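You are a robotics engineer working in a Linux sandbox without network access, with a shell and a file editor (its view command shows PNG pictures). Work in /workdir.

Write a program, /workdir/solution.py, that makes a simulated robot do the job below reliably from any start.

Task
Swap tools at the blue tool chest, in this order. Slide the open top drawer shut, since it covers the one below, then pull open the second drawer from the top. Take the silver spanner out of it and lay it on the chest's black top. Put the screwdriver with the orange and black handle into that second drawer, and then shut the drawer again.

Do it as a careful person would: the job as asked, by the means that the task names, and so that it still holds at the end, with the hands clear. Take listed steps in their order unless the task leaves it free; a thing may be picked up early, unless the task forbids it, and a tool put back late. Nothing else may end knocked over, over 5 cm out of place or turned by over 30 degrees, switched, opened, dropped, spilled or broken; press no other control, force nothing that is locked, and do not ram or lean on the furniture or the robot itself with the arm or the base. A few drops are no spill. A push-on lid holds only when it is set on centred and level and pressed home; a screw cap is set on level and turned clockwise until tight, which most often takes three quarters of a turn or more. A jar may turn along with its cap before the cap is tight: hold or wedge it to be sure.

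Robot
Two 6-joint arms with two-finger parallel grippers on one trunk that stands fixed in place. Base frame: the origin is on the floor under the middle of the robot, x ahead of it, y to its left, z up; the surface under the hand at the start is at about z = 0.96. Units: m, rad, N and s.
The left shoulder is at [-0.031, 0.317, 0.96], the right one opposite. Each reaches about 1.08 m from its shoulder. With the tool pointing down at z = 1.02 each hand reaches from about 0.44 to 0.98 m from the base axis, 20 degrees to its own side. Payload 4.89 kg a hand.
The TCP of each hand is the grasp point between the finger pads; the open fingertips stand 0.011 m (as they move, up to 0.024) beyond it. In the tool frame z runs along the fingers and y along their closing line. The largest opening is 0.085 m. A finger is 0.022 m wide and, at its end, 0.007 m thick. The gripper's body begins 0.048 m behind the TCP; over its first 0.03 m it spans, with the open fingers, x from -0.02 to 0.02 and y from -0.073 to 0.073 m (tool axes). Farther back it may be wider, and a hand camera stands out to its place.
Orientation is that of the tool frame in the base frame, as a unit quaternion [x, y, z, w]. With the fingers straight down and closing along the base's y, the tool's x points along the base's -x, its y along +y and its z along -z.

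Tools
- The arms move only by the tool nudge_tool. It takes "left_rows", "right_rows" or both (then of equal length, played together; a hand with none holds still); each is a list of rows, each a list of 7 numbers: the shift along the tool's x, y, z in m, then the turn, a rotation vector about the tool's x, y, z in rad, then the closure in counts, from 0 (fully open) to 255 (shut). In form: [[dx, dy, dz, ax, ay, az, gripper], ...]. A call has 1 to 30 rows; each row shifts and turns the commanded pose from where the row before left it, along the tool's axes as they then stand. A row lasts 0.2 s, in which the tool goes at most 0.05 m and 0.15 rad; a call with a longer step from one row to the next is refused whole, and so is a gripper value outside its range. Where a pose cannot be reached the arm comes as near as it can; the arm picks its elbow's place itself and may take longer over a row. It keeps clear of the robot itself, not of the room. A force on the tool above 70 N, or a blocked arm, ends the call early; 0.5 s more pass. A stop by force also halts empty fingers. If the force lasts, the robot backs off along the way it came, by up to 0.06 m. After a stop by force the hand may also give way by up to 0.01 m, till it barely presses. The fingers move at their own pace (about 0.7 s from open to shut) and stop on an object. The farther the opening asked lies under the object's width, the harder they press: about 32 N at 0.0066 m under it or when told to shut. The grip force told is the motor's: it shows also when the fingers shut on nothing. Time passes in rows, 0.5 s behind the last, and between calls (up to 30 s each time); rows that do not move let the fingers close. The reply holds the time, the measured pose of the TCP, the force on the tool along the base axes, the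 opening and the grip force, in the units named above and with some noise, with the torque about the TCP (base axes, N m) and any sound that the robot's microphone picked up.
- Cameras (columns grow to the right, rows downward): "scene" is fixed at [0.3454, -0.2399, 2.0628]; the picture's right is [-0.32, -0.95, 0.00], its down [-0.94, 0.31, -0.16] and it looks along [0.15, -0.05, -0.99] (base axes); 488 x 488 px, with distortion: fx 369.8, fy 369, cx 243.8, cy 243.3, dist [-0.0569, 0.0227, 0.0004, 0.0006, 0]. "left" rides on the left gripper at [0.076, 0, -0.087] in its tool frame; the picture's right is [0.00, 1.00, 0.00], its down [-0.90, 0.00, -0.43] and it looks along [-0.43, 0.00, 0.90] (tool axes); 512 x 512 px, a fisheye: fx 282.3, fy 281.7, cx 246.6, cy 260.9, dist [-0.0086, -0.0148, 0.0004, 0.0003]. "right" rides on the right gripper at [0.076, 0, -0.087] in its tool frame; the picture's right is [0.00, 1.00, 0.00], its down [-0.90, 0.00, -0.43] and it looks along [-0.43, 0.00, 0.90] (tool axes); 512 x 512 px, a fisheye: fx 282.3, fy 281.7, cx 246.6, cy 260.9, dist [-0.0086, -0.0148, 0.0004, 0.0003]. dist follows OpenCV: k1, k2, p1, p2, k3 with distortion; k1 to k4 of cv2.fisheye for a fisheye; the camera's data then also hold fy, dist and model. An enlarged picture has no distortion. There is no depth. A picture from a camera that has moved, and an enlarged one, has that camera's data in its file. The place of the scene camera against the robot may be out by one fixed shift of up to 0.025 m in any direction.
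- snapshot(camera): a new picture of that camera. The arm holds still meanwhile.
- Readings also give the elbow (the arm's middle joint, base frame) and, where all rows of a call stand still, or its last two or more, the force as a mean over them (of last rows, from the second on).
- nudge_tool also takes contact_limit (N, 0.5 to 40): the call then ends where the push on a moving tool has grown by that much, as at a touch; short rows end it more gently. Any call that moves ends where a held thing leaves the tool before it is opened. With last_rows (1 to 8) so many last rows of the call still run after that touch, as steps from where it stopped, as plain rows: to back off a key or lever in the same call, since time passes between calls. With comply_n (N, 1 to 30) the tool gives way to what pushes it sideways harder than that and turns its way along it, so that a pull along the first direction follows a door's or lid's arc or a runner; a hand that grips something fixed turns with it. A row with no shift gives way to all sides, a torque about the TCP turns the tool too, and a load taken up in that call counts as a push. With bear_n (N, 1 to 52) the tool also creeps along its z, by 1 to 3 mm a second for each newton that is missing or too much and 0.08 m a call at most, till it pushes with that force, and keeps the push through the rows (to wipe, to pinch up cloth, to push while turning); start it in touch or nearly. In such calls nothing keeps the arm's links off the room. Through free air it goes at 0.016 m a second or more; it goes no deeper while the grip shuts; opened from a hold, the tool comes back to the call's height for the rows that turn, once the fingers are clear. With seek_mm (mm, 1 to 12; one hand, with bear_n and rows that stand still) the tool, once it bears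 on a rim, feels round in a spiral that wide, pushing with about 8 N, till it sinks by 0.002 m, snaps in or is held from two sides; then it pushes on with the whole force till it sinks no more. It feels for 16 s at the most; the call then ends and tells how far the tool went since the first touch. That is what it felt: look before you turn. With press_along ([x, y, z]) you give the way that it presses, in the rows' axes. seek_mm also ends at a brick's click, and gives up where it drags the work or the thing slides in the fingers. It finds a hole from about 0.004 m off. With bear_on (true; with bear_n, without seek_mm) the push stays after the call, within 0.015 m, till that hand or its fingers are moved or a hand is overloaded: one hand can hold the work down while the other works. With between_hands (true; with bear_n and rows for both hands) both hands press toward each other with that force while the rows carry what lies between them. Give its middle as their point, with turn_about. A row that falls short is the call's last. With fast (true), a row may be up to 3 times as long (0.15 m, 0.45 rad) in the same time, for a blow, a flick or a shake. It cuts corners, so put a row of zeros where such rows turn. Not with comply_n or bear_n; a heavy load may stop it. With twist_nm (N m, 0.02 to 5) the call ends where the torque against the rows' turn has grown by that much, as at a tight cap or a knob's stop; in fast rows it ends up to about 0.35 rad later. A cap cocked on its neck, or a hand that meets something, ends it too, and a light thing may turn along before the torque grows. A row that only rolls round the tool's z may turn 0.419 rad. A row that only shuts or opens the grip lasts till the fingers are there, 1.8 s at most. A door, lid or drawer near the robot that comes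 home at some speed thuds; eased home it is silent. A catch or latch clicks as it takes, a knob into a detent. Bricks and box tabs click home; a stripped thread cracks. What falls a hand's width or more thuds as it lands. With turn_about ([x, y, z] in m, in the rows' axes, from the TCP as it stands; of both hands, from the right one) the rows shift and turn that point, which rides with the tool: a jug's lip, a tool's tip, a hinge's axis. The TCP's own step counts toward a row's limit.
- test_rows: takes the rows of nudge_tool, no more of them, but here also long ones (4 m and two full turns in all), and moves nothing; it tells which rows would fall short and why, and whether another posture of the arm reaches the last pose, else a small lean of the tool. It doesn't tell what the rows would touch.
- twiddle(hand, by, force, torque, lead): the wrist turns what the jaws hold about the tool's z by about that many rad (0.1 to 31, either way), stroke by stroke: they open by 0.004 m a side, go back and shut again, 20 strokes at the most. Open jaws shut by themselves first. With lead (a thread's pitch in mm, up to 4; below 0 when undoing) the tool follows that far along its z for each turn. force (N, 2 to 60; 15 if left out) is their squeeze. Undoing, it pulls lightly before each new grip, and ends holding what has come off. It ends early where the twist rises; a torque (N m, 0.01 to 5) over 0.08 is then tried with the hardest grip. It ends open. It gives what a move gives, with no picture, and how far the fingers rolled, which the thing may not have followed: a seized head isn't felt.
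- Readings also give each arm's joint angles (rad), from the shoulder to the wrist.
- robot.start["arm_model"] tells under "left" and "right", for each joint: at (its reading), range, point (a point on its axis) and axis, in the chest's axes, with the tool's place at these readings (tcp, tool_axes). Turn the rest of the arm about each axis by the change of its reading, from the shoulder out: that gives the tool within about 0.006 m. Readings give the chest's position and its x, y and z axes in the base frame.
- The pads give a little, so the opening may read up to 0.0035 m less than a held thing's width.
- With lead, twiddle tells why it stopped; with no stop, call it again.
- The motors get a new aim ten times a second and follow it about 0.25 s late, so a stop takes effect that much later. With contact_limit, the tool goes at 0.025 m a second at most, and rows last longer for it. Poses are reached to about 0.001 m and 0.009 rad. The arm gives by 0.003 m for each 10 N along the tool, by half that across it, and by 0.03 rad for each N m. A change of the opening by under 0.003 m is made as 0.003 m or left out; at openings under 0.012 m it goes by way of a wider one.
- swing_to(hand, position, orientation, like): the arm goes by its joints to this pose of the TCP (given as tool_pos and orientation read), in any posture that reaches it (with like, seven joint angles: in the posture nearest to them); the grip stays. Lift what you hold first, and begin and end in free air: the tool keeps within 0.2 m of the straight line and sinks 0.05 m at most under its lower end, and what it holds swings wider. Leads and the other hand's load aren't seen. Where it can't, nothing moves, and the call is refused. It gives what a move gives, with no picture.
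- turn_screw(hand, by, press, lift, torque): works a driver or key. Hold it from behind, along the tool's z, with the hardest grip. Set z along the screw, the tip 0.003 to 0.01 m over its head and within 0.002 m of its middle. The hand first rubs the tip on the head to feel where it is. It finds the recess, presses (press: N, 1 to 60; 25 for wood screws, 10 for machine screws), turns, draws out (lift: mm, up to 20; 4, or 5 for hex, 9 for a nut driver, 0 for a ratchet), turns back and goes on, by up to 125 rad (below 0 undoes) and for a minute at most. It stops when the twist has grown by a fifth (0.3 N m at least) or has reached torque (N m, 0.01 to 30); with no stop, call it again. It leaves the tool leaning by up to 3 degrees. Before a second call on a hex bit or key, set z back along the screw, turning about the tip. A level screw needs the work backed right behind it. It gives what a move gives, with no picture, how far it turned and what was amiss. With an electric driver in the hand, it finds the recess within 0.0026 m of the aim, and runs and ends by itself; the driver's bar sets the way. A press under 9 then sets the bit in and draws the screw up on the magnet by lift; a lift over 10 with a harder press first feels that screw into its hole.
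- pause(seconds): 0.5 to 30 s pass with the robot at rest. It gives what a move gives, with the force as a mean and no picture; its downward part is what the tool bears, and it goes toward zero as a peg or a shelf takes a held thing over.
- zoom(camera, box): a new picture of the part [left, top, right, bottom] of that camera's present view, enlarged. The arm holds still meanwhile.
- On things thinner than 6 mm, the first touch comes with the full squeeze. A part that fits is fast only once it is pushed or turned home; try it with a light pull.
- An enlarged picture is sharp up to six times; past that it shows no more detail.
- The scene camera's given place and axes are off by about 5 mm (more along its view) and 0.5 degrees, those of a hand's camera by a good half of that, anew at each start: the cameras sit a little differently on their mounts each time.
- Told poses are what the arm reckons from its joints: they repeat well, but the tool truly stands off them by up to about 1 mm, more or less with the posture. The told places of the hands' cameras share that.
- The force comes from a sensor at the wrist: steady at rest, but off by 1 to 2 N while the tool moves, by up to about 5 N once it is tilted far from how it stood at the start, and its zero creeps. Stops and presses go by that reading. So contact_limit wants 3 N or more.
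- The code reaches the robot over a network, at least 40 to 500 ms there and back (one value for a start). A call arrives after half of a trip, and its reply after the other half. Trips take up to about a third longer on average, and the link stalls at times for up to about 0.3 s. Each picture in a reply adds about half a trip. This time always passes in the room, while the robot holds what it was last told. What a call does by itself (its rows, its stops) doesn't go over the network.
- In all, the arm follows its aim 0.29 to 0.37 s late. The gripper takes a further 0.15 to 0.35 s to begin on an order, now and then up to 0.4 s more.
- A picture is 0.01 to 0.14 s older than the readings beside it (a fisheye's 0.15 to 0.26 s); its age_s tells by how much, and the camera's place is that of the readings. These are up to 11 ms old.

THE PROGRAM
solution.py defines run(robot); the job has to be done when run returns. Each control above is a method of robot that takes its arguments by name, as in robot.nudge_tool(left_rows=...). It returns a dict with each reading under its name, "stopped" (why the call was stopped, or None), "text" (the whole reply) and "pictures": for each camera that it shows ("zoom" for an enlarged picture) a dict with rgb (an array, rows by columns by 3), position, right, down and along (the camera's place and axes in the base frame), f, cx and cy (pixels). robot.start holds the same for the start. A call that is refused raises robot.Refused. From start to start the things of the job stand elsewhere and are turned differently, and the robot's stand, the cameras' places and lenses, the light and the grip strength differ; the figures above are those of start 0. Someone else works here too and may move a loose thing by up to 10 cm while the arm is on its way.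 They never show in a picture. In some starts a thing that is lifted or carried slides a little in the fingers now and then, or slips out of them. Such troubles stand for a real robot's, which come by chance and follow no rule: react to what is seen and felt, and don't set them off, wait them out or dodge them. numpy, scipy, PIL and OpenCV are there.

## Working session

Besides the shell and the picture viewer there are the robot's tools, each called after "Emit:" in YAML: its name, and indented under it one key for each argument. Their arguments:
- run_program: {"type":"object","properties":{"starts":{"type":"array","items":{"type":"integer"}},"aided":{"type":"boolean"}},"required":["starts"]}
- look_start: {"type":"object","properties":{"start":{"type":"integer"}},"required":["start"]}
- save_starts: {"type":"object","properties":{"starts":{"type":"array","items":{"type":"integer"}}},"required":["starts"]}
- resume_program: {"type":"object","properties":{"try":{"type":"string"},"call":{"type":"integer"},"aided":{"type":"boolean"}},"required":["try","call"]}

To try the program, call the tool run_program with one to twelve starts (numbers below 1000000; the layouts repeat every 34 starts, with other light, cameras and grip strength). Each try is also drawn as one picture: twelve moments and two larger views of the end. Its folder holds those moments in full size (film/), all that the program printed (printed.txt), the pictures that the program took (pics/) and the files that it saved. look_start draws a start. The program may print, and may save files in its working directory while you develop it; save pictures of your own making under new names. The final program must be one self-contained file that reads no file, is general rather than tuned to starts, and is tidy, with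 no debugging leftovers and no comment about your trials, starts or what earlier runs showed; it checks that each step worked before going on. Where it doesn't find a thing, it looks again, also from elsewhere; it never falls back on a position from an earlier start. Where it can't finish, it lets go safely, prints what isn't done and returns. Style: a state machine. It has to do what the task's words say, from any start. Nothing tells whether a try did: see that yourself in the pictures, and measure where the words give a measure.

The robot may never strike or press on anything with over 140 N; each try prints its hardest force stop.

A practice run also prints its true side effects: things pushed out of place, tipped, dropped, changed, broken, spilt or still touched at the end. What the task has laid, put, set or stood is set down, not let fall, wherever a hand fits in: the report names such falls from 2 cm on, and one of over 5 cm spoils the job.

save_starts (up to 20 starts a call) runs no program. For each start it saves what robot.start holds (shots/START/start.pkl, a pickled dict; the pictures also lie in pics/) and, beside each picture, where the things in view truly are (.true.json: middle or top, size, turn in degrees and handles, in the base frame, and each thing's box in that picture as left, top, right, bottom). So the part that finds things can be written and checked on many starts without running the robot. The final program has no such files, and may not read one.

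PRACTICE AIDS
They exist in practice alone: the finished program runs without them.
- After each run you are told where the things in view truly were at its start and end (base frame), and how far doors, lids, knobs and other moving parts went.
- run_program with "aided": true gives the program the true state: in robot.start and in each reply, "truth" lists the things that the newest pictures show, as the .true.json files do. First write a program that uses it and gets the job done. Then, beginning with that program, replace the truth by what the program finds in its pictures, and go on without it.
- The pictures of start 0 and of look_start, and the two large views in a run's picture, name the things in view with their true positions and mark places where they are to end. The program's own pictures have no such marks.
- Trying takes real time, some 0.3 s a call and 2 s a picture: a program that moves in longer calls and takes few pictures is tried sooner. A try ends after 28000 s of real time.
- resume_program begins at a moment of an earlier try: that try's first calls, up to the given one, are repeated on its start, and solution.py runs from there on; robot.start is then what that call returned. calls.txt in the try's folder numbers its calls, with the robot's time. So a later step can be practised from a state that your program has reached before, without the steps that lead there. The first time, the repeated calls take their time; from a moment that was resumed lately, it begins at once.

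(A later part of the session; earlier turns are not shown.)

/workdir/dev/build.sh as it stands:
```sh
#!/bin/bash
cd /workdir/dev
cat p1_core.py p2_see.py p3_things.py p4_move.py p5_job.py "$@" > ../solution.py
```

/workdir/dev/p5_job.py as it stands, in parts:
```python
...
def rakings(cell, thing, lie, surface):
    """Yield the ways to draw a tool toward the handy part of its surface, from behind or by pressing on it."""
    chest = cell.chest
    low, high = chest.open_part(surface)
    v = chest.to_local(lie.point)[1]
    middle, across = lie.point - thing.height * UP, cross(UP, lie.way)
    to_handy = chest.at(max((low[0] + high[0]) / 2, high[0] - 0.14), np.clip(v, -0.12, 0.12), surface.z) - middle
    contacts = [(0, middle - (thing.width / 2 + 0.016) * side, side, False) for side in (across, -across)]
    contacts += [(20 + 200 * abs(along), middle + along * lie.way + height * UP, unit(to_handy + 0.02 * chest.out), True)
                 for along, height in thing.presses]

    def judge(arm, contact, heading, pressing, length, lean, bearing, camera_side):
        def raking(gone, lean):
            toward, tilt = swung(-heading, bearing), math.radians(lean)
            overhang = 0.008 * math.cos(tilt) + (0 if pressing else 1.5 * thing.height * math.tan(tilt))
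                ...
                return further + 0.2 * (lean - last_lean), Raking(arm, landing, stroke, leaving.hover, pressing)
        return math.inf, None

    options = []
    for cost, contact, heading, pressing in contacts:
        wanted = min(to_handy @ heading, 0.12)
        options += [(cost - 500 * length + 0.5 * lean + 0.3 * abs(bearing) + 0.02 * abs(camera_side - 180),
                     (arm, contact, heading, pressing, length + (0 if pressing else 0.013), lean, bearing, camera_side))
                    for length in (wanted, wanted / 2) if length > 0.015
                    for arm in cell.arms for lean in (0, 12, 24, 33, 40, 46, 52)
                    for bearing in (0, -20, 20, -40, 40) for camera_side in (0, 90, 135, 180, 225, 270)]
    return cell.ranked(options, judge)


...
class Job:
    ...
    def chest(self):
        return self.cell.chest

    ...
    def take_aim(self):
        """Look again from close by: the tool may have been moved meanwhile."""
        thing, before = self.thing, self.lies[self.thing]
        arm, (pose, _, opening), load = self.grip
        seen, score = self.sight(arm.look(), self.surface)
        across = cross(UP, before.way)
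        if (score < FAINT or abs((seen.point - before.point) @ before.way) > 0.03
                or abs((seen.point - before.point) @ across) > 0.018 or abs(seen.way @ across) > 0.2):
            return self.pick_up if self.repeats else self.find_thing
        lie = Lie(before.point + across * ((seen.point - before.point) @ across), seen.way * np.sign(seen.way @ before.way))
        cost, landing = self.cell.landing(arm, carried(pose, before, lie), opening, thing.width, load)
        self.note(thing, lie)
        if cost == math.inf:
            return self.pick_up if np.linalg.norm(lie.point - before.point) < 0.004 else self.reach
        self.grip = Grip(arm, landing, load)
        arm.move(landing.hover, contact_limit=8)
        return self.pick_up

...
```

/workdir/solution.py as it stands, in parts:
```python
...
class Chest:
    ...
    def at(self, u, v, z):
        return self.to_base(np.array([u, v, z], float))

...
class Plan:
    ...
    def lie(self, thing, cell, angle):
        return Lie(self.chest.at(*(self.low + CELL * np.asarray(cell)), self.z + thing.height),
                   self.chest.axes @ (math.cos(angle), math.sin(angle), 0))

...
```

```bash
cd /workdir/dev; cat p2_see.py p3_things.py; cat trace.py
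```

```text
# ---------------------------------------------------------------- pictures

class View:
    """One picture with its camera, and the pixels that the camera's own hand leaves free."""

    def __init__(self, picture, hand=None, opening=FULL_OPENING):
        self.picture = picture
        self.eye = np.array(picture["position"], float)
        self.axes = np.column_stack([picture["right"], picture["down"], picture["along"]])
        self.rgb = picture["rgb"].astype(np.float32)
        red, _, blue = cv2.split(cv2.GaussianBlur(self.rgb, (0, 0), 0.6))
        self.blue = np.clip((blue - red) / (blue + red + 20), -0.05, 0.45)
        self.free = np.ones(self.blue.shape, np.float32)
        if hand is not None:
            self.free *= ~self.covered(hand, opening)

    def pixels(self, points):
        x, y, z = np.moveaxis((points - self.eye) @ self.axes, -1, 0)
        k = self.picture["dist"]
        if self.picture["model"] == "fisheye":
            off = np.hypot(x, y) + 1e-9
            t = np.minimum(np.arctan2(off, z), 1.5)
            scale = t * (1 + k[0] * t ** 2 + k[1] * t ** 4 + k[2] * t ** 6 + k[3] * t ** 8) / off
            a, b = x * scale, y * scale
        else:
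            x, y = x / np.maximum(z, 1e-3), y / np.maximum(z, 1e-3)
            r = x * x + y * y
            scale = 1 + k[0] * r + k[1] * r ** 2 + k[4] * r ** 3
            a = x * scale + 2 * k[2] * x * y + k[3] * (r + 2 * x * x)
            b = y * scale + 2 * k[3] * x * y + k[2] * (r + 2 * y * y)
        return (self.picture["cx"] + self.picture["f"] * a).astype(np.float32), \
               (self.picture["cy"] + self.picture["fy"] * b).astype(np.float32)

    def covered(self, hand, opening):
        """Pixels behind the gripper or outside the fisheye's circle."""
        outline = np.array(finger_outline(opening)[:5])
        finger = np.vstack([np.linspace(a, b, 5) for a, b in zip(outline, outline[1:])])
        spheres = [(a * x, b * y, z, radius) for x, y, z, radius in finger for a in (-1, 0, 1) for b in (-1, 1)]
        spheres = np.array(spheres + [(0.02, y, -0.066, 0.004) for y in np.linspace(-0.04, 0.04, 21)])
        centres = hand.point + spheres[:, :3] @ hand.axes.T
        radii = self.picture["f"] * (spheres[:, 3] + 0.005) / np.linalg.norm(centres - self.eye, axis=1)
        mask = np.zeros(self.blue.shape, np.uint8)
        for column, row, radius in zip(*self.pixels(centres), radii):
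            cv2.circle(mask, (int(column), int(row)), int(radius), 1, -1)
        rows, columns = np.indices(mask.shape)
        rim = np.hypot(columns - self.picture["cx"], rows - self.picture["cy"]) > 0.98 * self.picture["f"]
        return (np.maximum.accumulate(mask, axis=0) > 0) | rim

    def sample(self, image, points):
        """The image's values at a grid of points in the room, and which of them are in view."""
        columns, rows = self.pixels(points)
        return (cv2.remap(image, columns, rows, cv2.INTER_LINEAR),
                cv2.remap(self.free, columns, rows, cv2.INTER_LINEAR) > 0.99)

    def blue_step(self, points, shift):
        """How much bluer the picture is at points + shift than at points - shift."""
        (high, seen_high), (low, seen_low) = (self.sample(self.blue, points + s) for s in (shift, -shift))
        return (high - low) * (seen_high & seen_low)


def level_grid(first, second, z):
    a, b = np.meshgrid(first, second, indexing="ij")
    return np.stack([a, b, np.full(a.shape, z)], axis=-1)


def rim_sides(view, chest):
    """For the four sides of the top, how clearly the view shows blue rim outside black mat."""
    eye = chest.to_local(view.eye)
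    points, shifts = np.zeros((4, 60, 3)), np.zeros((4, 60, 3))
    for side, (axis, sign) in enumerate(itertools.product((0, 1), (1, -1))):
        points[side, :, axis] = sign * RIM_INNER[axis]
        points[side, :, 1 - axis] = np.linspace(-0.96, 0.96, 60) * RIM_INNER[1 - axis]
        points[side, :, 2] = RIM_Z if sign * eye[axis] > RIM_INNER[axis] else TOP_Z
        shifts[side, :, axis] = sign * 0.004
    return view.blue_step(chest.to_base(points), shifts @ chest.axes.T).mean(axis=1)


def spot_chest(view):
    """The chest's rough place: where a blue frame of the rim's size best fits the view."""
    cell, size = 0.008, 57
    xs, ys = np.arange(-0.3, 1.8, cell), np.arange(-1.5, 1.5, cell)
    blue, _ = view.sample(view.blue, level_grid(xs, ys, RIM_Z))
    lines = cv2.GaussianBlur(cv2.morphologyEx(blue, cv2.MORPH_TOPHAT, np.ones((7, 7))), (0, 0), 1.0)
    corners = np.array([[1, 1], [1, -1], [-1, -1], [-1, 1]]) * np.array(BODY) * 0.99
    fits = []
    for heading in np.radians(np.arange(0, 180, 2)):
        frame = np.zeros((2 * size + 1,) * 2, np.float32)
        outline = size + (corners @ turn(UP, heading)[:2, :2].T)[:, ::-1] / cell
        cv2.polylines(frame, [np.round(outline).astype(np.int32)], True, 1.0)
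        _, score, _, (column, row) = cv2.minMaxLoc(cv2.filter2D(lines, -1, frame / frame.sum()))
        fits.append((score, xs[row], ys[column], heading))
    _, x, y, heading = max(fits)
    faces_robot = x * math.cos(heading) + y * math.sin(heading) < 0
    return Chest(x, y, heading if faces_robot else heading + math.pi)


def fit_chest(view, guess):
    """The chest's place near a guess that fits the view best, and how clear each side is there.

    The height is fitted too, and then dropped: it takes up the camera's error along its view.
    """
    sight = unit(guess.at(0, 0, TOP_Z) - view.eye)

    def placed(change, depth=0.0):
        chest = Chest(*guess.at(change[0], change[1], 0)[:2], guess.heading + change[2] / BODY[1])
        chest.origin += depth * sight
        return chest

    def misfit(change):
        return -rim_sides(view, placed(change, change[3])).sum()

    steps = np.arange(-0.04, 0.041, 0.008)
    coarse = sorted(itertools.product(steps, steps, (-0.007, 0, 0.007), (0,)), key=misfit)[0]
    fits = [minimize(misfit, start, method="Nelder-Mead", options=dict(
        initial_simplex=start + np.vstack([np.zeros(4), 0.004 * np.eye(4)]), xatol=3e-4, fatol=1e-3))
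        for start in coarse + np.array([(0, side, 0, depth) for side in (-0.006, 0.006) for depth in (-0.01, 0.01)])]
    best = min(fits, key=lambda fit: fit.fun).x
    return placed(best), rim_sides(view, placed(best, best[3]))


def see_drawer(view, chest, index):
    """How far a drawer is out, from the blue edge between its dark inside and its bright pull; else None."""
    drawn = np.arange(0.03, TRAVEL + 0.025, 0.001)
    edge = chest.to_base(level_grid(PANEL_U[0] + drawn, np.linspace(-0.27, 0.27, 55), PANEL_Z[index]))
    inside, pull = (np.median(view.sample(view.rgb.mean(axis=2), edge + by * chest.out)[0], axis=1) for by in (-0.01, 0.028))
    step = view.blue_step(edge, 0.005 * chest.out).mean(axis=1) * (pull > 1.8 * inside)
    if step.max() < 0.1:
        return None
    innermost = np.argmax(step > 0.5 * step.max())
    return float(drawn[innermost + step[innermost:innermost + 15].argmax()])


# ---------------------------------------------------------------- the two tools

# A tool: circles (distance ahead of the grip point, radius) that cover it, the height of its
# axis, its width at the grip, the rolls and shifts with which it may be taken, and the points
# (distance ahead, height) on which a fingertip may press to draw it along.
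Thing = namedtuple("Thing", "name outline height width rolls shifts presses")
SPANNER = Thing("spanner", ((-0.076, 0.013), (-0.04, 0.008), (0, 0.008), (0.04, 0.008), (0.072, 0.015)),
                0.003, 0.0136, (0,), (0, -0.02, 0.02, -0.04, 0.04),
                ((0, 0.004), (-0.035, 0.004), (0.035, 0.004), (-0.07, 0.005), (0.065, 0.005)))
SCREWDRIVER = Thing("screwdriver", ((-0.04, 0.017), (-0.01, 0.017), (0.015, 0.016), (0.037, 0.014),
                                    (0.075, 0.005), (0.11, 0.005), (0.14, 0.005)),
                    0.0155, 0.033, (0, -8, 8, -15, 15, -22, 22, -29, 29), (0, -0.02, 0.015),
                    ((0, 0.031), (-0.04, 0.031), (0.125, 0.005)))

# Where a tool lies: its grip point and its direction (toward the blade or the open jaw).
Lie = namedtuple("Lie", "point way")
CELL = 0.002            # the grid of a Plan


def thing_spheres(thing, lie):
    return np.array([[*(lie.point + along * lie.way), radius] for along, radius in thing.outline])


class Plan:
    """A view redrawn as a map of the level at some height over one of the chest's two surfaces."""

    def __init__(self, view, chest, surface, height):
        self.chest, self.low, self.z = chest, np.array(surface.low), surface.z
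        grid = level_grid(*(np.arange(a, b, CELL) for a, b in zip(surface.low, surface.high)), surface.z + height)
        self.rgb, self.seen = view.sample(view.rgb, chest.to_base(grid))
        eye = chest.to_local(view.eye)
        rays = grid - eye + 1e-9
        for low, high in chest.boxes():
            if high[2] > surface.z + height:
                ends = (low - 0.003 - eye) / rays, (high + 0.003 - eye) / rays
                enters, leaves = np.minimum(*ends).max(axis=2), np.maximum(*ends).min(axis=2)
                self.seen &= (enters > leaves) | (enters > 1) | (leaves < 0)
        self.seen &= np.hypot(rays[..., 0], rays[..., 1]) < -3 * rays[..., 2]

    def contrast(self):
        """Log brightness against the surroundings, without the streaks along the borders; zero where unseen."""
        weight = self.seen.astype(np.float32)
        light = np.log(self.rgb.mean(axis=2) + 8)
        spread = cv2.GaussianBlur(light * weight, (0, 0), 8) / (cv2.GaussianBlur(weight, (0, 0), 8) + 1e-6)
        ground = cv2.medianBlur(np.clip(45 * np.where(self.seen, light, spread), 0, 255).astype(np.uint8), 27)
        contrast = (light - (ground + 0.5) / 45).astype(np.float32)
        for lines, seen in ((contrast, self.seen), (contrast.T, self.seen.T)):
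            for border in range(-12, 12):
                if seen[border].any():
                    lines[border] -= np.median(lines[border][seen[border]])
        return contrast * weight

    def lie(self, thing, cell, angle):
        return Lie(self.chest.at(*(self.low + CELL * np.asarray(cell)), self.z + thing.height),
                   self.chest.axes @ (math.cos(angle), math.sin(angle), 0))

    def under(self, thing, lie):
        """The cells on and around a tool."""
        mask = np.zeros(self.seen.shape, np.uint8)
        spheres = thing_spheres(thing, lie)
        cells = (self.chest.to_local(spheres[:, :3])[:, :2] - self.low) / CELL
        cv2.polylines(mask, [np.round(cells[:, ::-1]).astype(np.int32)], False, 1, round(0.05 / CELL))
        return mask > 0


def see_screwdriver(view, chest, surface):
    """The screwdriver's lie, from its orange collar with the shaft before and the cap behind it."""
    plan = Plan(view, chest, surface, SCREWDRIVER.height)
    red, green, blue = cv2.split(plan.rgb)
    orange = plan.seen & (red > 1.3 * green + 4) & (red > 1.7 * blue + 6) & (red < 3 * green)
    _, _, stats, centres = cv2.connectedComponentsWithStats(cv2.morphologyEx(
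        orange.astype(np.uint8), cv2.MORPH_CLOSE, np.ones((5, 5))))
    patches = [centre[::-1] for centre, area in zip(centres[1:], stats[1:, 4] * CELL ** 2) if 5e-5 < area < 3e-3]
    contrast = np.clip(plan.contrast(), -0.1, 0.4) * ~orange

    def shaft(collar, angle):
        along, across = np.meshgrid(np.arange(0.025, 0.09, CELL), (-0.008, 0, 0.008))
        cells = collar + np.stack([along, across], axis=-1) @ turn(UP, angle)[:2, :2].T / CELL
        left, middle, right = cv2.remap(contrast, *cv2.split(cells[..., ::-1].astype(np.float32)), cv2.INTER_LINEAR)
        return np.mean(middle - np.maximum(left, right))

    found = []
    for collar, cap in itertools.permutations(patches, 2):
        if 0.06 < CELL * np.linalg.norm(collar - cap) < 0.135:
            angle = math.atan2(*(collar - cap)[::-1])
            found.append((max(shaft(collar, angle + off) for off in np.arange(-0.2, 0.21, 0.025)), angle, *collar))
    if not found:
        return None
    _, angle, *collar = max(found)
    lie = plan.lie(SCREWDRIVER, collar, angle)
    return Lie(lie.point - 0.036 * lie.way, lie.way)


def edge_field(image, faint):
    """The image's edges as two channels that code their direction but not their sense."""
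    x, y = np.gradient(cv2.GaussianBlur(image, (0, 0), 0.7))
    return np.array([x * x - y * y, 2 * x * y]) / (x * x + y * y + faint ** 2)


def spanner_patterns(angle):
    """A spanner at this angle as weights: body against ground, its two long sides' edges, its line."""
    steps = np.arange(-52, 53) * CELL
    along, across, _ = np.moveaxis(level_grid(steps, steps, 0) @ turn(UP, angle), -1, 0)
    ring, jaw = np.hypot(along + 0.077, across), np.hypot(along - 0.072, across)
    outside = np.min([np.maximum(abs(across) - 0.0068, abs(along) - 0.072), ring - 0.011, jaw - 0.0145], axis=0)
    holes = np.minimum(ring - 0.005, np.hypot(along - 0.076, across) - 0.006)
    steel = np.clip(0.5 - outside / CELL, 0, 1) * np.clip(0.5 + holes / CELL, 0, 1)
    around = np.clip(outside / CELL - 0.5, 0, 1) * np.clip((0.011 - outside) / CELL, 0, 1)
    edges = edge_field(steel, 0.25)
    sides = [2 * edges * half / np.hypot(*edges).sum() for half in (across < 0, across > 0)]
    return steel / steel.sum() - around / around.sum(), sides


def see_spanner(view, chest, surface, screwdriver):
    """The spanner's best lie and its score; it may shine or mirror something as dark as the ground."""
    plan = Plan(view, chest, surface, 0.005)
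    usable = cv2.erode(plan.seen.astype(np.uint8), np.ones((5, 5)), borderValue=0) > 0
    if screwdriver:
        usable &= ~plan.under(SCREWDRIVER, screwdriver)
    contrast = plan.contrast()
    marks = np.clip((np.maximum(contrast, -0.5 * contrast) - 0.04) / 0.15, 0, 1) * usable
    edges = edge_field(contrast, 0.025) * usable

    def matched(image, pattern):
        return cv2.filter2D(image.astype(np.float32), -1, pattern.astype(np.float32), borderType=cv2.BORDER_CONSTANT)

    def fit(angle):
        body, sides = spanner_patterns(angle)
        outline = np.minimum(*(sum(map(matched, edges, side)) for side in sides))
        _, score, _, (column, row) = cv2.minMaxLoc(0.35 * matched(marks, body) + 0.65 * outline)
        return score, angle, row, column

    _, angle, *_ = max(map(fit, np.radians(np.arange(0, 180, 3))))
    score, angle, *cell = max(fit(angle + math.radians(flip + off)) for flip in (0, 180) for off in (-1.5, 0, 1.5))
    return plan.lie(SPANNER, cell, angle), score


import json as _json, functools as _ft
_T = open('trace.txt', 'w')
_print = print
def _log(*a):
    _print(*a, file=_T); _T.flush()
def print(*a):
    _log('!!', *a); _print(' '.join(map(str, a))[:200])
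_nudge = Cell.nudge
def _nudge2(self, **a):
    r = _nudge(self, **a); l = self.reading
    for h in ('left', 'right'):
        if h + '_rows' in a:
            extra = [x for x in l['text'].split('\n') if not x.startswith(('left', 'right', 'chest', 'clock', 'stopped'))]
            p = np.array(l[h + '_tool_pos']); p = self.chest.to_local(p) if self.chest else p
            _log('   ', l['clock'], h[0], len(a[h + '_rows']), a.get('contact_limit', ''), p.round(4).tolist(), 'F', l[h + '_contact_force'], 'w', l[h + '_gripper_width'], (r or '')[:70].replace('stopped in row', 'STOP').replace('the force on the tool changed', 'touch'), extra or '')
    return r
Cell.nudge = _nudge2
_agrees = Arm.agrees
def _agrees2(self, corners):
    r = _agrees(self, corners)
    if not r: _log('    disagrees', self.side, [c.point.round(3).tolist() for c in corners])
    return r
Arm.agrees = _agrees2
_LOG = []
def _look2(self):
    self.follow([self.aim])
    reply = self.cell.robot.snapshot(camera=self.side)
    v = View(reply["pictures"][self.side], self.pose, self.opening)
    c = self.cell.chest
    _LOG.append(dict(clock=self.cell.reading['clock'], side=self.side, eye=list(map(float, v.eye)), point=self.pose.point.tolist(), axes=self.pose.axes.tolist(), opening=self.opening,
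                     chest=[float(c.origin[0]), float(c.origin[1]), float(c.heading)] + [float(d) for d in c.drawn] if c else None, truth={t['name']: t for t in reply.get('truth', [])}, held=len(self.load) > 0))
    _json.dump(_LOG, open('views.json', 'w'))
    return v
Arm.look = _look2
def _desc(job, lie):
    return lie and (job.chest.to_local(lie.point).round(3).tolist(), round(math.degrees(math.atan2(lie.way @ job.chest.side, lie.way @ job.chest.out))))
_sight = Job.sight
def _sight2(self, view, surface):
    lie, score = _sight(self, view, surface)
    t = _LOG[-1]['truth'].get('spanner' if self.thing is SPANNER else 'cross screwdriver')
    _log('  sight', self.thing.name, surface.z, _desc(self, lie), round(score, 2), 'truth', t and (_desc(self, Lie(np.array(t['handles'][0]), swung(np.array([1.0, 0, 0]), t['yaw']))), t.get('tilt')))
    return lie, score
Job.sight = _sight2
_see_drawer = see_drawer
def see_drawer(view, chest, index):
    r = _see_drawer(view, chest, index); _log('  drawer', index, r, chest.drawn); return r
def _wrap(name):
    f = getattr(Job, name)
    @_ft.wraps(f)
    def g(self):
        _log('state', name, self.thing.name, self.cell.reading['clock'])
        if name == 'rake': _print('rake', self.thing.name, _desc(self, self.lies[self.thing]))
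        if name == 'take_aim': _log('  grip', self.grip.arm.side, (self.grip.landing.pose.axes[:, 2] @ self.chest.axes).round(2), round(self.grip.landing.opening, 3))
        return f(self)
    setattr(Job, name, g)
for _n in 'find_chest shut_top unlatch draw_out check_open shut_second check_shut find_thing reach take_aim pick_up rake carry set_down slipped withdraw'.split():
    _wrap(_n)
```

```bash
cd /workdir/dev; python3 - <<'E'
import re
s=open('p5_job.py').read()
s=s.replace("np.linalg.norm(lie.point - before.point) < 0.004 else self.reach","np.linalg.norm(lie.point - before.point) < 0.007 else self.reach")
s=s.replace("to_handy = chest.at(max((low[0] + high[0]) / 2, high[0] - 0.14), np.clip(v, -0.12, 0.12), surface.z) - middle",
"to_handy = chest.at(max((low[0] + high[0]) / 2 - 0.008, high[0] - 0.14), np.clip(v, -0.12, 0.12), surface.z) - middle")
s=s.replace("for length in (wanted, wanted / 2) if length > 0.015","for length in (wanted, wanted / 2) if length > 0.01")
open('p5_job.py','w').write(s)
E
./build.sh trace.py; python3 -c "import ast;ast.parse(open('/workdir/solution.py').read())"; cat t_cover.py | head -60
```

```text
from fake import *
from multiprocessing import Pool
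import collections, builtins
S.print=lambda *a: None
def case(args):
    try: r=case_(args)
    except S.Trouble as e: r=(args,None,['TROUBLE '+str(e)],0)
    if len(sys.argv)>4: print(r,flush=True)
    return r
def case_(args):
    k,name,where,seed=args
    rng=np.random.default_rng(seed)
    f=Fake(k); job=S.Job(f); cell=job.cell
    for a in cell.arms: cell.park(a)
    c=cell.chest=chest_of(k); c.drawn[1]=0.375 if k else 0.196
    job.step=2 if name=='spanner' else 3; thing=job.thing
    surf=c.top if where=='top' else c.liner; job.surface=surf
    def rand(thing,surf):
        while True:
            lo,hi=np.array(surf.low),np.array(surf.high)
            if surf.z<0.9: lo[0]=max(lo[0],0.19)
            lie=S.Lie(c.at(*rng.uniform(lo,hi),surf.z+thing.height),S.swung(c.out,rng.uniform(0,360)))
            sp=S.thing_spheres(thing,lie); fl=c.to_local(sp[:,:3])[:,:2]
            if (np.minimum(fl-np.array(surf.low),hi-fl)-sp[:,3:]).min()>0.002: return lie
    lie=rand(thing,surf)
    other=S.SCREWDRIVER if thing is S.SPANNER else S.SPANNER
    while True:
        o=rand(other,c.top)
        if np.linalg.norm(S.thing_spheres(other,o)[:,None,:3]-S.thing_spheres(thing,lie)[:,:3],axis=2).min()>0.09: break
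    job.note(other,o); job.note(thing,lie)
    desc=[*c.to_local(lie.point)[:2].round(3).tolist(),round(math.degrees(math.atan2(lie.way@c.side,lie.way@c.out)))]
    t0=time.time(); story=[]
    for n in range(4):
        job.look_at(surf)
        st=job.reach()
        if st==job.take_aim:
            arm,(pose,hover,op),load=job.grip
            story.append('grip%s tilt%d'%(arm.side[0],round(math.degrees(math.acos(-pose.axes[2,2])))))
            arm.load=load; f.width=thing.width; arm.set_opening(0); nl=len(f.log)
            S.see_screwdriver=lambda *a: None
            try: job.carry(); story.append('carried'+('G' if any(l[2]==12 for l in f.log[nl:]) else '')+str(len(f.log)-nl))
            except S.Trouble as e: story.append('NOCARRY')
            break
        for arm,landing,stroke,clear,pressing in S.itertools.islice(S.rakings(cell,thing,lie,surf),40):
            if cell.route(arm,clear,arm.rest,0,S.NO_SPHERES) and cell.travel(arm,landing.hover,0): break
        else:
            story.append('STUCK'); break
        tip=lambda p:p.point+S.tip_reach(0)*p.axes[:,2]
        d=tip(stroke[-1])-tip(landing.pose); d[2]=0; L=np.linalg.norm(d); d/=L
        sp=S.thing_spheres(thing,lie); rel=sp[:,:3]-tip(stroke[-1]); 
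        near=np.abs(rel@S.cross(S.UP,d))<0.045
        mv=(min(L,0.015) if thing is S.SCREWDRIVER and abs(d@lie.way)<0.7 and landing.pose.point[2]-surf.z>0.04 else L) if pressing else L-0.013; lie=S.Lie(lie.point+mv*d,lie.way); job.note(thing,lie)
        arm.move(clear)
        story.append(('press' if pressing else 'rake')+'%d'%(mv*1000))
    else: story.append('ENDLESS')
    return args,desc,story,round(time.time()-t0,1)
if __name__=='__main__':
    N=int(sys.argv[1]); ks=eval(sys.argv[2])
    jobs=[(ks[i%len(ks)],n,w,i) for n,w in eval(sys.argv[3]) for i in range(N)]
    R=Pool(2).map(case,jobs,2)
```

Emit:
run_program:
  starts: [26,27,28,29,30,31,32]
  aided: true

```text
start 26: the program ran to its end; ended at 246 s after 121 calls; force stops 0; side effects: none; picture: runs/016_start26/film.png
truly, at the start (base frame, m): top tool chest drawer middle [0.699, 0.05, 0.872], slid to 0.12 (shut 0.0, open 0.375); tool chest top top [0.918, 0.05, 0.96], turned -90.0 degrees; cross screwdriver middle [0.87, 0.063, 0.975], turned 21.0 degrees
truly, at the end (base frame, m): top tool chest drawer middle [0.819, 0.05, 0.872], slid to -0.0 (shut 0.0, open 0.375); second tool chest drawer middle [0.819, 0.05, 0.779], slid to -0.0 (shut 0.0, open 0.375); spanner middle [0.852, -0.197, 0.964], turned -180.0 degrees; tool chest top top [0.918, 0.05, 0.96], turned -90.0 degrees; vice screw bar middle [0.458, -0.58, 0.926], turned to -0.0 degrees (shut 0.0, open 200.0); vice jaw middle [0.533, -0.58, 0.95], slid to -0.0 (shut 0.0, open 0.08)
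truly, parts that move: top tool chest drawer slides from 0 (shut) to 375 (open) mm: 120 at the start, 0 to 120 on the way, -0 at the end; vice screw bar turns from 0 (shut) to 200 (open) degrees: -0 at the start, -0 to -0 on the way, -0 at the end; vice jaw slides from 0 (shut) to 80 (open) mm: -0 at the start, -0 to -0 on the way, -0 at the end; fifth tool chest drawer slides from 0 (shut) to 375 (open) mm: 0 at the start, 0 to 0 on the way, 0 at the end; second tool chest drawer slides from 0 (shut) to 375 (open) mm: 375 at the start, -0 to 375 on the way, -0 at the end; third tool chest drawer slides from 0 (shut) to 375 (open) mm: 0 at the start, 0 to 0 on the way, 0 at the end
Done.

start 27: the program ran to its end; ended at 217 s after 121 calls; force stops 0; side effects: none; picture: runs/016_start27/film.png
truly, at the start (base frame, m): top tool chest drawer middle [0.699, 0.05, 0.872], slid to 0.12 (shut 0.0, open 0.375); tool chest top top [0.918, 0.05, 0.96], turned -90.0 degrees; cross screwdriver middle [0.904, 0.085, 0.975], turned 116.0 degrees
truly, at the end (base frame, m): top tool chest drawer middle [0.819, 0.05, 0.872], slid to -0.0 (shut 0.0, open 0.375); second tool chest drawer middle [0.819, 0.05, 0.779], slid to -0.0 (shut 0.0, open 0.375); spanner middle [0.85, -0.147, 0.964], turned -45.0 degrees; tool chest top top [0.918, 0.05, 0.96], turned -90.0 degrees; vice screw bar middle [0.458, -0.58, 0.926], turned to -0.0 degrees (shut 0.0, open 200.0); vice jaw middle [0.533, -0.58, 0.95], slid to -0.0 (shut 0.0, open 0.08)
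truly, parts that move: top tool chest drawer slides from 0 (shut) to 375 (open) mm: 120 at the start, -0 to 120 on the way, -0 at the end; vice screw bar turns from 0 (shut) to 200 (open) degrees: -0 at the start, -0 to -0 on the way, -0 at the end; vice jaw slides from 0 (shut) to 80 (open) mm: -0 at the start, -0 to -0 on the way, -0 at the end; fifth tool chest drawer slides from 0 (shut) to 375 (open) mm: 0 at the start, 0 to 0 on the way, 0 at the end; second tool chest drawer slides from 0 (shut) to 375 (open) mm: 375 at the start, -0 to 375 on the way, -0 at the end; third tool chest drawer slides from 0 (shut) to 375 (open) mm: 0 at the start, 0 to 0 on the way, 0 at the end
Done.

start 28: the program ran to its end; ended at 276 s after 139 calls; force stops 0; side effects: none; picture: runs/016_start28/film.png
truly, at the start (base frame, m): top tool chest drawer middle [0.699, 0.05, 0.872], slid to 0.12 (shut 0.0, open 0.375); tool chest top top [0.918, 0.05, 0.96], turned -90.0 degrees; cross screwdriver middle [0.816, 0.078, 0.975], turned -165.0 degrees
truly, at the end (base frame, m): top tool chest drawer middle [0.819, 0.05, 0.872], slid to -0.0 (shut 0.0, open 0.375); second tool chest drawer middle [0.819, 0.05, 0.779], slid to -0.0 (shut 0.0, open 0.375); spanner middle [0.859, -0.196, 0.964], turned -179.0 degrees; tool chest top top [0.918, 0.05, 0.96], turned -90.0 degrees; vice screw bar middle [0.458, -0.58, 0.926], turned to -0.0 degrees (shut 0.0, open 200.0); vice jaw middle [0.533, -0.58, 0.95], slid to -0.0 (shut 0.0, open 0.08)
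truly, parts that move: top tool chest drawer slides from 0 (shut) to 375 (open) mm: 120 at the start, 0 to 120 on the way, -0 at the end; vice screw bar turns from 0 (shut) to 200 (open) degrees: -0 at the start, -0 to -0 on the way, -0 at the end; vice jaw slides from 0 (shut) to 80 (open) mm: -0 at the start, -0 to -0 on the way, -0 at the end; fifth tool chest drawer slides from 0 (shut) to 375 (open) mm: 0 at the start, 0 to 0 on the way, 0 at the end; second tool chest drawer slides from 0 (shut) to 375 (open) mm: 375 at the start, -0 to 375 on the way, -0 at the end; third tool chest drawer slides from 0 (shut) to 375 (open) mm: 0 at the start, 0 to 0 on the way, 0 at the end
The screwdriver: it slipped out of the fingers.
Done.

start 29: the program ran to its end; ended at 219 s after 117 calls; force stops 0; side effects: none; picture: runs/016_start29/film.png
truly, at the start (base frame, m): top tool chest drawer middle [0.699, 0.0, 0.872], slid to 0.12 (shut 0.0, open 0.375); tool chest top top [0.918, 0.0, 0.96], turned -90.0 degrees; cross screwdriver middle [0.989, -0.05, 0.975], turned -6.0 degrees
truly, at the end (base frame, m): top tool chest drawer middle [0.819, 0.0, 0.872], slid to -0.0 (shut 0.0, open 0.375); second tool chest drawer middle [0.819, 0.0, 0.779], slid to -0.0 (shut 0.0, open 0.375); spanner middle [0.862, -0.246, 0.964], turned -179.0 degrees; tool chest top top [0.918, 0.0, 0.96], turned -90.0 degrees
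truly, parts that move: top tool chest drawer slides from 0 (shut) to 375 (open) mm: 120 at the start, -0 to 120 on the way, -0 at the end; second tool chest drawer slides from 0 (shut) to 375 (open) mm: 375 at the start, -0 to 375 on the way, -0 at the end; third tool chest drawer slides from 0 (shut) to 375 (open) mm: 0 at the start, 0 to 0 on the way, 0 at the end
Done.

start 30: the program ran to its end; ended at 275 s after 156 calls; force stops 0; side effects: none; picture: runs/016_start30/film.png
truly, at the start (base frame, m): top tool chest drawer middle [0.749, 0.0, 0.872], slid to 0.12 (shut 0.0, open 0.375); tool chest top top [0.968, 0.0, 0.96], turned -90.0 degrees; cross screwdriver middle [0.959, 0.099, 0.975], turned -40.0 degrees
truly, at the end (base frame, m): top tool chest drawer middle [0.869, 0.0, 0.872], slid to -0.0 (shut 0.0, open 0.375); second tool chest drawer middle [0.869, 0.0, 0.779], slid to -0.0 (shut 0.0, open 0.375); spanner middle [0.846, -0.147, 0.964], turned -89.0 degrees; tool chest top top [0.968, 0.0, 0.96], turned -90.0 degrees
truly, parts that move: top tool chest drawer slides from 0 (shut) to 375 (open) mm: 120 at the start, -0 to 120 on the way, -0 at the end; fourth tool chest drawer slides from 0 (shut) to 375 (open) mm: 0 at the start, 0 to 0 on the way, 0 at the end; fifth tool chest drawer slides from 0 (shut) to 375 (open) mm: 0 at the start, 0 to 0 on the way, 0 at the end; second tool chest drawer slides from 0 (shut) to 375 (open) mm: 375 at the start, -0 to 375 on the way, -0 at the end; third tool chest drawer slides from 0 (shut) to 375 (open) mm: 0 at the start, 0 to 0 on the way, 0 at the end
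The screwdriver: it slipped out of the fingers.
The screwdriver: it slipped out of the fingers.
Done.

start 31: the program ran to its end; ended at 331 s after 204 calls; force stops 0; side effects: none; picture: runs/016_start31/film.png
truly, at the start (base frame, m): top tool chest drawer middle [0.699, 0.05, 0.872], slid to 0.12 (shut 0.0, open 0.375); tool chest top top [0.918, 0.05, 0.96], turned -90.0 degrees; cross screwdriver middle [0.86, -0.225, 0.975], turned -7.0 degrees; vice jaw middle [0.532, -0.58, 0.95], slid to -0.0 (shut 0.0, open 0.08)
truly, at the end (base frame, m): top tool chest drawer middle [0.819, 0.05, 0.872], slid to -0.0 (shut 0.0, open 0.375); second tool chest drawer middle [0.819, 0.05, 0.779], slid to -0.0 (shut 0.0, open 0.375); spanner middle [0.827, 0.102, 0.964], turned -119.0 degrees; tool chest top top [0.918, 0.05, 0.96], turned -90.0 degrees; cross screwdriver middle [0.87, -0.11, 0.771], turned -33.0 degrees; vice screw bar middle [0.458, -0.58, 0.926], turned to -0.0 degrees (shut 0.0, open 200.0); vice jaw middle [0.532, -0.58, 0.95], slid to -0.0 (shut 0.0, open 0.08)
truly, parts that move: top tool chest drawer slides from 0 (shut) to 375 (open) mm: 120 at the start, -0 to 120 on the way, -0 at the end; vice jaw slides from 0 (shut) to 80 (open) mm: -0 at the start, -0 to -0 on the way, -0 at the end; vice screw bar turns from 0 (shut) to 200 (open) degrees: -0 at the start, -0 to -0 on the way, -0 at the end; fifth tool chest drawer slides from 0 (shut) to 375 (open) mm: 0 at the start, 0 to 0 on the way, 0 at the end; second tool chest drawer slides from 0 (shut) to 375 (open) mm: 375 at the start, -0 to 375 on the way, -0 at the end; third tool chest drawer slides from 0 (shut) to 375 (open) mm: 0 at the start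, 0 to 0 on the way, 0 at the end
The spanner: it slipped out of the fingers.
The spanner: it slipped out of the fingers.
The spanner: it slipped out of the fingers.
The screwdriver: it slipped out of the fingers.
Done.

start 32: the program ran to its end; ended at 239 s after 122 calls; force stops 0; side effects: none; picture: runs/016_start32/film.png
truly, at the start (base frame, m): top tool chest drawer middle [0.699, 0.1, 0.872], slid to 0.12 (shut 0.0, open 0.375); tool chest top top [0.918, 0.1, 0.96], turned -90.0 degrees; cross screwdriver middle [0.912, 0.151, 0.975], turned 111.0 degrees; vice jaw middle [0.533, -0.53, 0.95], slid to -0.0 (shut 0.0, open 0.08)
truly, at the end (base frame, m): top tool chest drawer middle [0.819, 0.1, 0.872], slid to -0.0 (shut 0.0, open 0.375); second tool chest drawer middle [0.819, 0.1, 0.779], slid to -0.0 (shut 0.0, open 0.375); spanner middle [0.795, -0.055, 0.964], turned -74.0 degrees; tool chest top top [0.918, 0.1, 0.96], turned -90.0 degrees; vice screw bar middle [0.458, -0.53, 0.926], turned to -0.0 degrees (shut 0.0, open 200.0); vice jaw middle [0.533, -0.53, 0.95], slid to -0.0 (shut 0.0, open 0.08)
truly, parts that move: top tool chest drawer slides from 0 (shut) to 375 (open) mm: 120 at the start, -0 to 120 on the way, -0 at the end; vice jaw slides from 0 (shut) to 80 (open) mm: -0 at the start, -0 to -0 on the way, -0 at the end; vice screw bar turns from 0 (shut) to 200 (open) degrees: -0 at the start, -0 to -0 on the way, -0 at the end; second tool chest drawer slides from 0 (shut) to 375 (open) mm: 375 at the start, -0 to 375 on the way, -0 at the end; third tool chest drawer slides from 0 (shut) to 375 (open) mm: 0 at the start, 0 to 0 on the way, 0 at the end
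Done.
```

View /workdir/runs/016_start31/film.png

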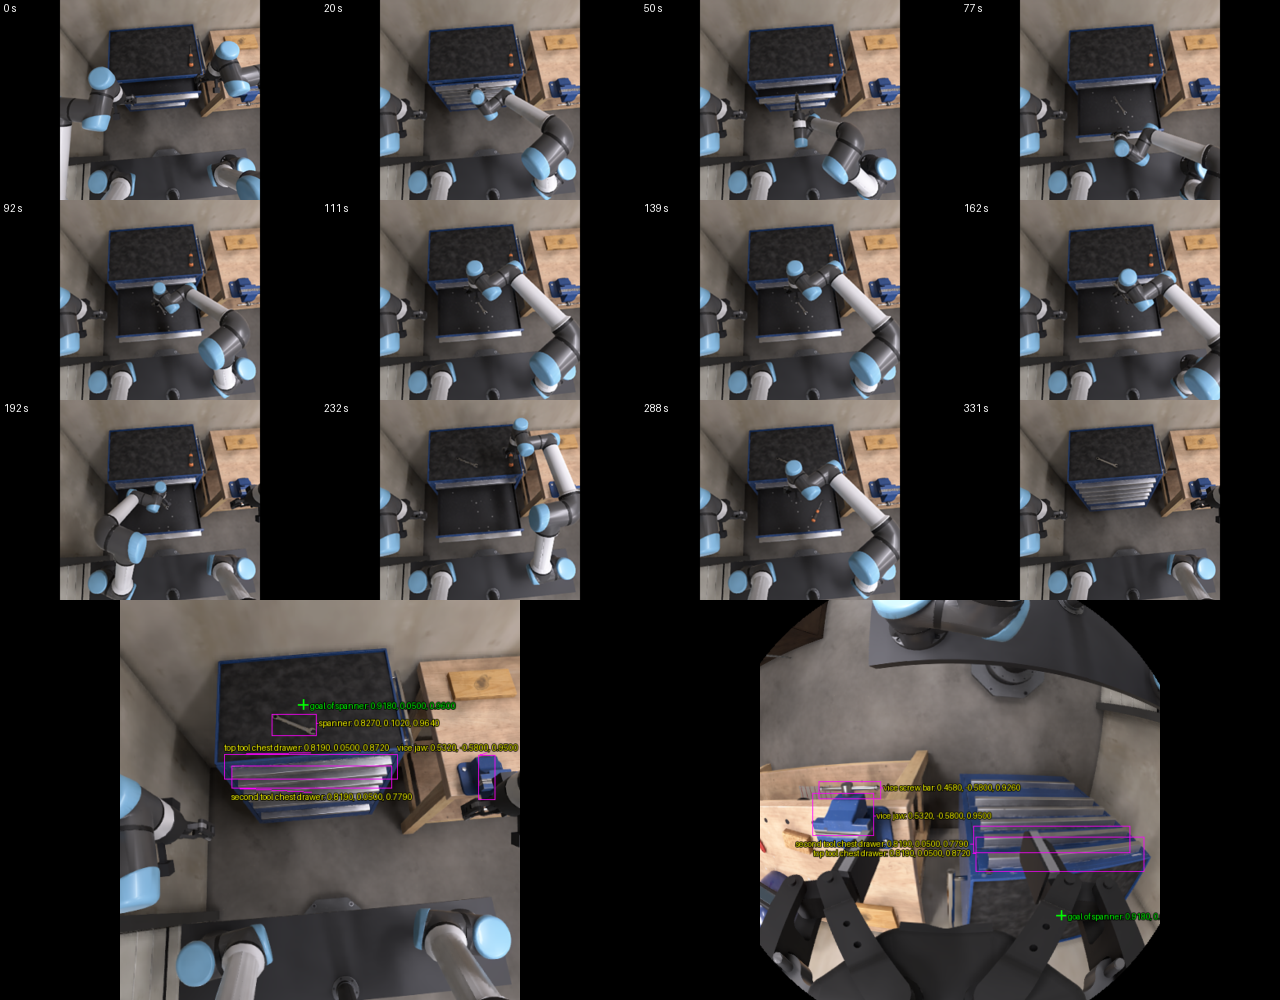

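```bash
cd /workdir/runs/016_start31; ls; grep -v "^    " trace.txt | cut -c1-170 | head -90
```

```text
calls.txt
film
film.png
pics
printed.txt
solution.py
trace.txt
views.json
state find_chest spanner 0.0
  drawer 0 0.12600000000000008 [0.0, 0.0]
  drawer 0 0.11700000000000008 [0.0, 0.0]
state shut_top spanner 8.5
state unlatch spanner 24.8
state draw_out spanner 44.0
state check_open spanner 76.6
  drawer 1 0.3630000000000003 [0.0, 0.37389264549954354]
state find_thing spanner 81.6
  sight spanner 0.759 ([0.37, 0.016, 0.762], 30) 0.65 truth (([0.368, 0.015, 0.762], 29), 1)
state reach spanner 83.7
state take_aim spanner 89.2
  grip right [ 0.  0. -1.] 0.043
  sight spanner 0.759 ([0.368, 0.016, 0.762], 30) 0.66 truth (([0.368, 0.015, 0.762], 29), 1)
state pick_up spanner 92.4
state carry spanner 103.3
!! The spanner: it slipped out of the fingers.
state slipped spanner 107.2
state find_thing spanner 107.2
  sight spanner 0.759 ([0.366, 0.018, 0.762], 29) 0.67 truth (([0.366, 0.018, 0.762], 28), 1)
state reach spanner 111.5
state take_aim spanner 117.7
  grip right [-0.08 -0.04 -1.  ] 0.043
  sight spanner 0.759 ([0.366, 0.02, 0.762], 29) 0.54 truth (([0.366, 0.018, 0.762], 28), 1)
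state pick_up spanner 120.7
state carry spanner 130.7
!! The spanner: it slipped out of the fingers.
state slipped spanner 134.9
state find_thing spanner 134.9
  sight spanner 0.759 ([0.372, 0.022, 0.762], 30) 0.69 truth (([0.37, 0.022, 0.762], 29), 1)
state reach spanner 139.7
state take_aim spanner 145.2
  grip right [-0.15 -0.09 -0.98] 0.043
  sight spanner 0.759 ([0.368, 0.022, 0.762], 30) 0.58 truth (([0.37, 0.022, 0.762], 29), 1)
state pick_up spanner 148.4
state carry spanner 159.2
!! The spanner: it slipped out of the fingers.
state slipped spanner 164.6
state find_thing spanner 164.6
  sight spanner 0.759 ([0.338, 0.024, 0.762], 42) 0.58 truth (([0.334, 0.025, 0.762], 40), 1)
  sight spanner 0.759 ([0.34, 0.022, 0.762], 40) 0.56 truth (([0.334, 0.025, 0.762], 40), 1)
state reach spanner 178.1
state take_aim spanner 184.3
  grip left [ 0.  0. -1.] 0.043
  sight spanner 0.759 ([0.336, 0.024, 0.762], 42) 0.55 truth (([0.334, 0.025, 0.762], 40), 1)
state pick_up spanner 187.2
state carry spanner 197.6
state set_down spanner 206.3
state find_thing spanner 214.9
  sight spanner 0.96 ([0.092, -0.054, 0.963], 60) 0.73 truth (([0.09, -0.052, 0.964], 61), 1)
state find_thing screwdriver 220.5
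  sight screwdriver 0.96 ([0.108, 0.262, 0.975], 175) 1.0 truth (([0.112, 0.268, 0.975], 173), 0)
state reach screwdriver 223.6
state take_aim screwdriver 232.2
  grip right [ 0.  0. -1.] 0.062
  sight screwdriver 0.96 ([0.104, 0.27, 0.975], 173) 1.0 truth (([0.112, 0.268, 0.975], 173), 0)
state pick_up screwdriver 234.3
state carry screwdriver 245.3
!! The screwdriver: it slipped out of the fingers.
state slipped screwdriver 252.1
state find_thing screwdriver 252.1
  sight screwdriver 0.759 ([0.443, 0.173, 0.774], 163) 1.0 truth (([0.448, 0.173, 0.775], 158), 101)
state reach screwdriver 256.9
state take_aim screwdriver 261.4
  grip right [ 0.  0. -1.] 0.062
  sight screwdriver 0.759 ([0.438, 0.176, 0.774], 162) 1.0 truth (([0.448, 0.173, 0.775], 158), 101)
state pick_up screwdriver 263.4
state carry screwdriver 273.4
state set_down screwdriver 274.9
state find_thing screwdriver 283.7
  sight screwdriver 0.759 ([0.464, 0.13, 0.774], 150) 1.0 truth (([0.47, 0.126, 0.775], 146), 101)
state shut_second screwdriver 288.3
state shut_second screwdriver 308.6
state check_shut screwdriver 320.6
  drawer 1 None [0.0, 0.0]
state withdraw screwdriver 327.1
!! Done.
```

```bash
cd /workdir/runs/016_start31; awk '/state pick_up spanner/,/state find_thing/' trace.txt | cut -c1-260; cat printed.txt | tail -8
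```

```text
state pick_up spanner 92.4
    95.2 r 3 5 [0.3692, 0.0174, 0.7897] F [-0.3, 0.1, 0.4] w 0.0429  
    97.2 r 10 4 [0.3693, 0.0174, 0.7817] F [0.0, -0.2, 1.2] w 0.0429 STOP 7 (right hand): touch by as muc 
    98.1 r 1  [0.3694, 0.0175, 0.7828] F [0.0, -0.5, 0.4] w 0.0429  
    100.3 r 1  [0.369, 0.0173, 0.7836] F [-0.1, 0.6, 3.1] w 0.0135  
    103.3 r 6 12 [0.3689, 0.0177, 0.841] F [0.0, -0.2, -0.4] w 0.0135  
state carry spanner 103.3
    106.1 r 8  [0.3684, 0.0179, 1.0398] F [0.0, 0.5, 0.3] w 0.0 STOP 8 (right hand): the held thing left the tool; the comma ['heard: thud']
    107.2 r 2  [0.3683, 0.0179, 1.0397] F [-0.1, 0.3, -0.1] w 0.0  
!! The spanner: it slipped out of the fingers.
state slipped spanner 107.2
state find_thing spanner 107.2
state pick_up spanner 120.7
    123.5 r 3 5 [0.3674, 0.0211, 0.7903] F [0.4, -0.1, 0.7] w 0.0429  
    125.3 r 9 4 [0.3665, 0.0204, 0.7825] F [0.4, 0.4, 0.9] w 0.0429 STOP 6 (right hand): touch by as muc 
    126.2 r 1  [0.3663, 0.0204, 0.7834] F [-0.1, 0.7, 0.5] w 0.0429  
    127.7 r 1  [0.3664, 0.0201, 0.7846] F [0.6, 1.3, 2.8] w 0.0135  
    130.7 r 6 12 [0.3715, 0.0226, 0.8421] F [0.0, 0.4, -1.0] w 0.0135  
state carry spanner 130.7
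    133.8 r 10  [0.3707, 0.023, 1.0905] F [0.2, 0.6, 0.0] w 0.0 STOP 10 (right hand): the held thing left the tool; the comm ['heard: thud']
    134.9 r 2  [0.3707, 0.023, 1.0905] F [0.1, 0.6, -0.2] w 0.0  
!! The spanner: it slipped out of the fingers.
state slipped spanner 134.9
state find_thing spanner 134.9
state pick_up spanner 148.4
    151.2 r 3 5 [0.3757, 0.0259, 0.7913] F [-0.2, 0.4, 0.1] w 0.0424  
    153.0 r 10 4 [0.3748, 0.0254, 0.7831] F [0.3, 0.2, 0.5] w 0.0424 STOP 6 (right hand): touch by as muc 
    153.9 r 1  [0.3749, 0.0253, 0.7845] F [0.2, 0.5, 0.3] w 0.0424  
    156.1 r 1  [0.3749, 0.0257, 0.7854] F [-0.2, -0.8, 2.8] w 0.0135  
    159.2 r 6 12 [0.3829, 0.0307, 0.8427] F [0.2, 0.7, -0.9] w 0.0135  
state carry spanner 159.2
    162.2 r 10  [0.3831, 0.0306, 1.0896] F [-0.1, 0.6, -0.9] w 0.0135  
    163.5 r 13  [0.3082, 0.0252, 1.0767] F [0.6, 0.8, 0.3] w 0.0 STOP 4 (right hand): the held thing left the tool; the comma ['heard: thud']
    164.6 r 2  [0.3082, 0.0252, 1.077] F [0.2, 0.7, 0.1] w 0.0  
!! The spanner: it slipped out of the fingers.
state slipped spanner 164.6
state find_thing spanner 164.6
state pick_up spanner 187.2
    189.9 l 3 5 [0.3378, 0.025, 0.7892] F [0.0, 0.7, 0.6] w 0.0424  
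    192.1 l 10 4 [0.3378, 0.0252, 0.7805] F [-0.2, 0.1, 1.0] w 0.0424 STOP 8 (left hand): touch by as much 
    193.0 l 1  [0.3378, 0.0254, 0.7815] F [-0.2, 0.7, 0.7] w 0.0424  
    194.5 l 1  [0.3375, 0.0253, 0.7827] F [0.7, -0.8, 3.4] w 0.0135  
    197.6 l 6 12 [0.3383, 0.0245, 0.8407] F [-0.1, 0.4, -0.3] w 0.0135  
state carry spanner 197.6
    199.3 l 3  [0.3975, 0.0247, 0.8407] F [0.4, 0.6, -0.3] w 0.0135  
    202.1 l 10  [0.3986, 0.0247, 1.0897] F [0.0, 0.9, -0.2] w 0.0135  
    205.4 l 13  [0.0923, -0.0497, 1.0443] F [-0.3, 0.2, -0.2] w 0.0135  
    206.3 l 1  [0.0922, -0.0498, 1.044] F [-0.2, 0.2, -0.4] w 0.0135  
state set_down spanner 206.3
    209.2 l 3 5 [0.0918, -0.0497, 0.9925] F [-0.5, 0.9, 0.8] w 0.0135  
    211.2 l 9 4 [0.0919, -0.0498, 0.9839] F [-0.7, 0.8, 1.2] w 0.0135 STOP 7 (left hand): touch by as much 
    212.3 l 2  [0.0919, -0.0498, 0.9839] F [-0.5, 0.7, 1.2] w 0.0135  
    213.6 l 1  [0.0919, -0.0498, 0.9839] F [-0.9, 0.8, 1.1] w 0.0343  
    214.9 l 3  [0.0917, -0.049, 1.0431] F [0.1, 0.6, 0.2] w 0.0341  
state find_thing spanner 214.9
The spanner: it slipped out of the fingers.
The spanner: it slipped out of the fingers.
The spanner: it slipped out of the fingers.
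The screwdriver: it slipped out of the fingers.
Done.
```

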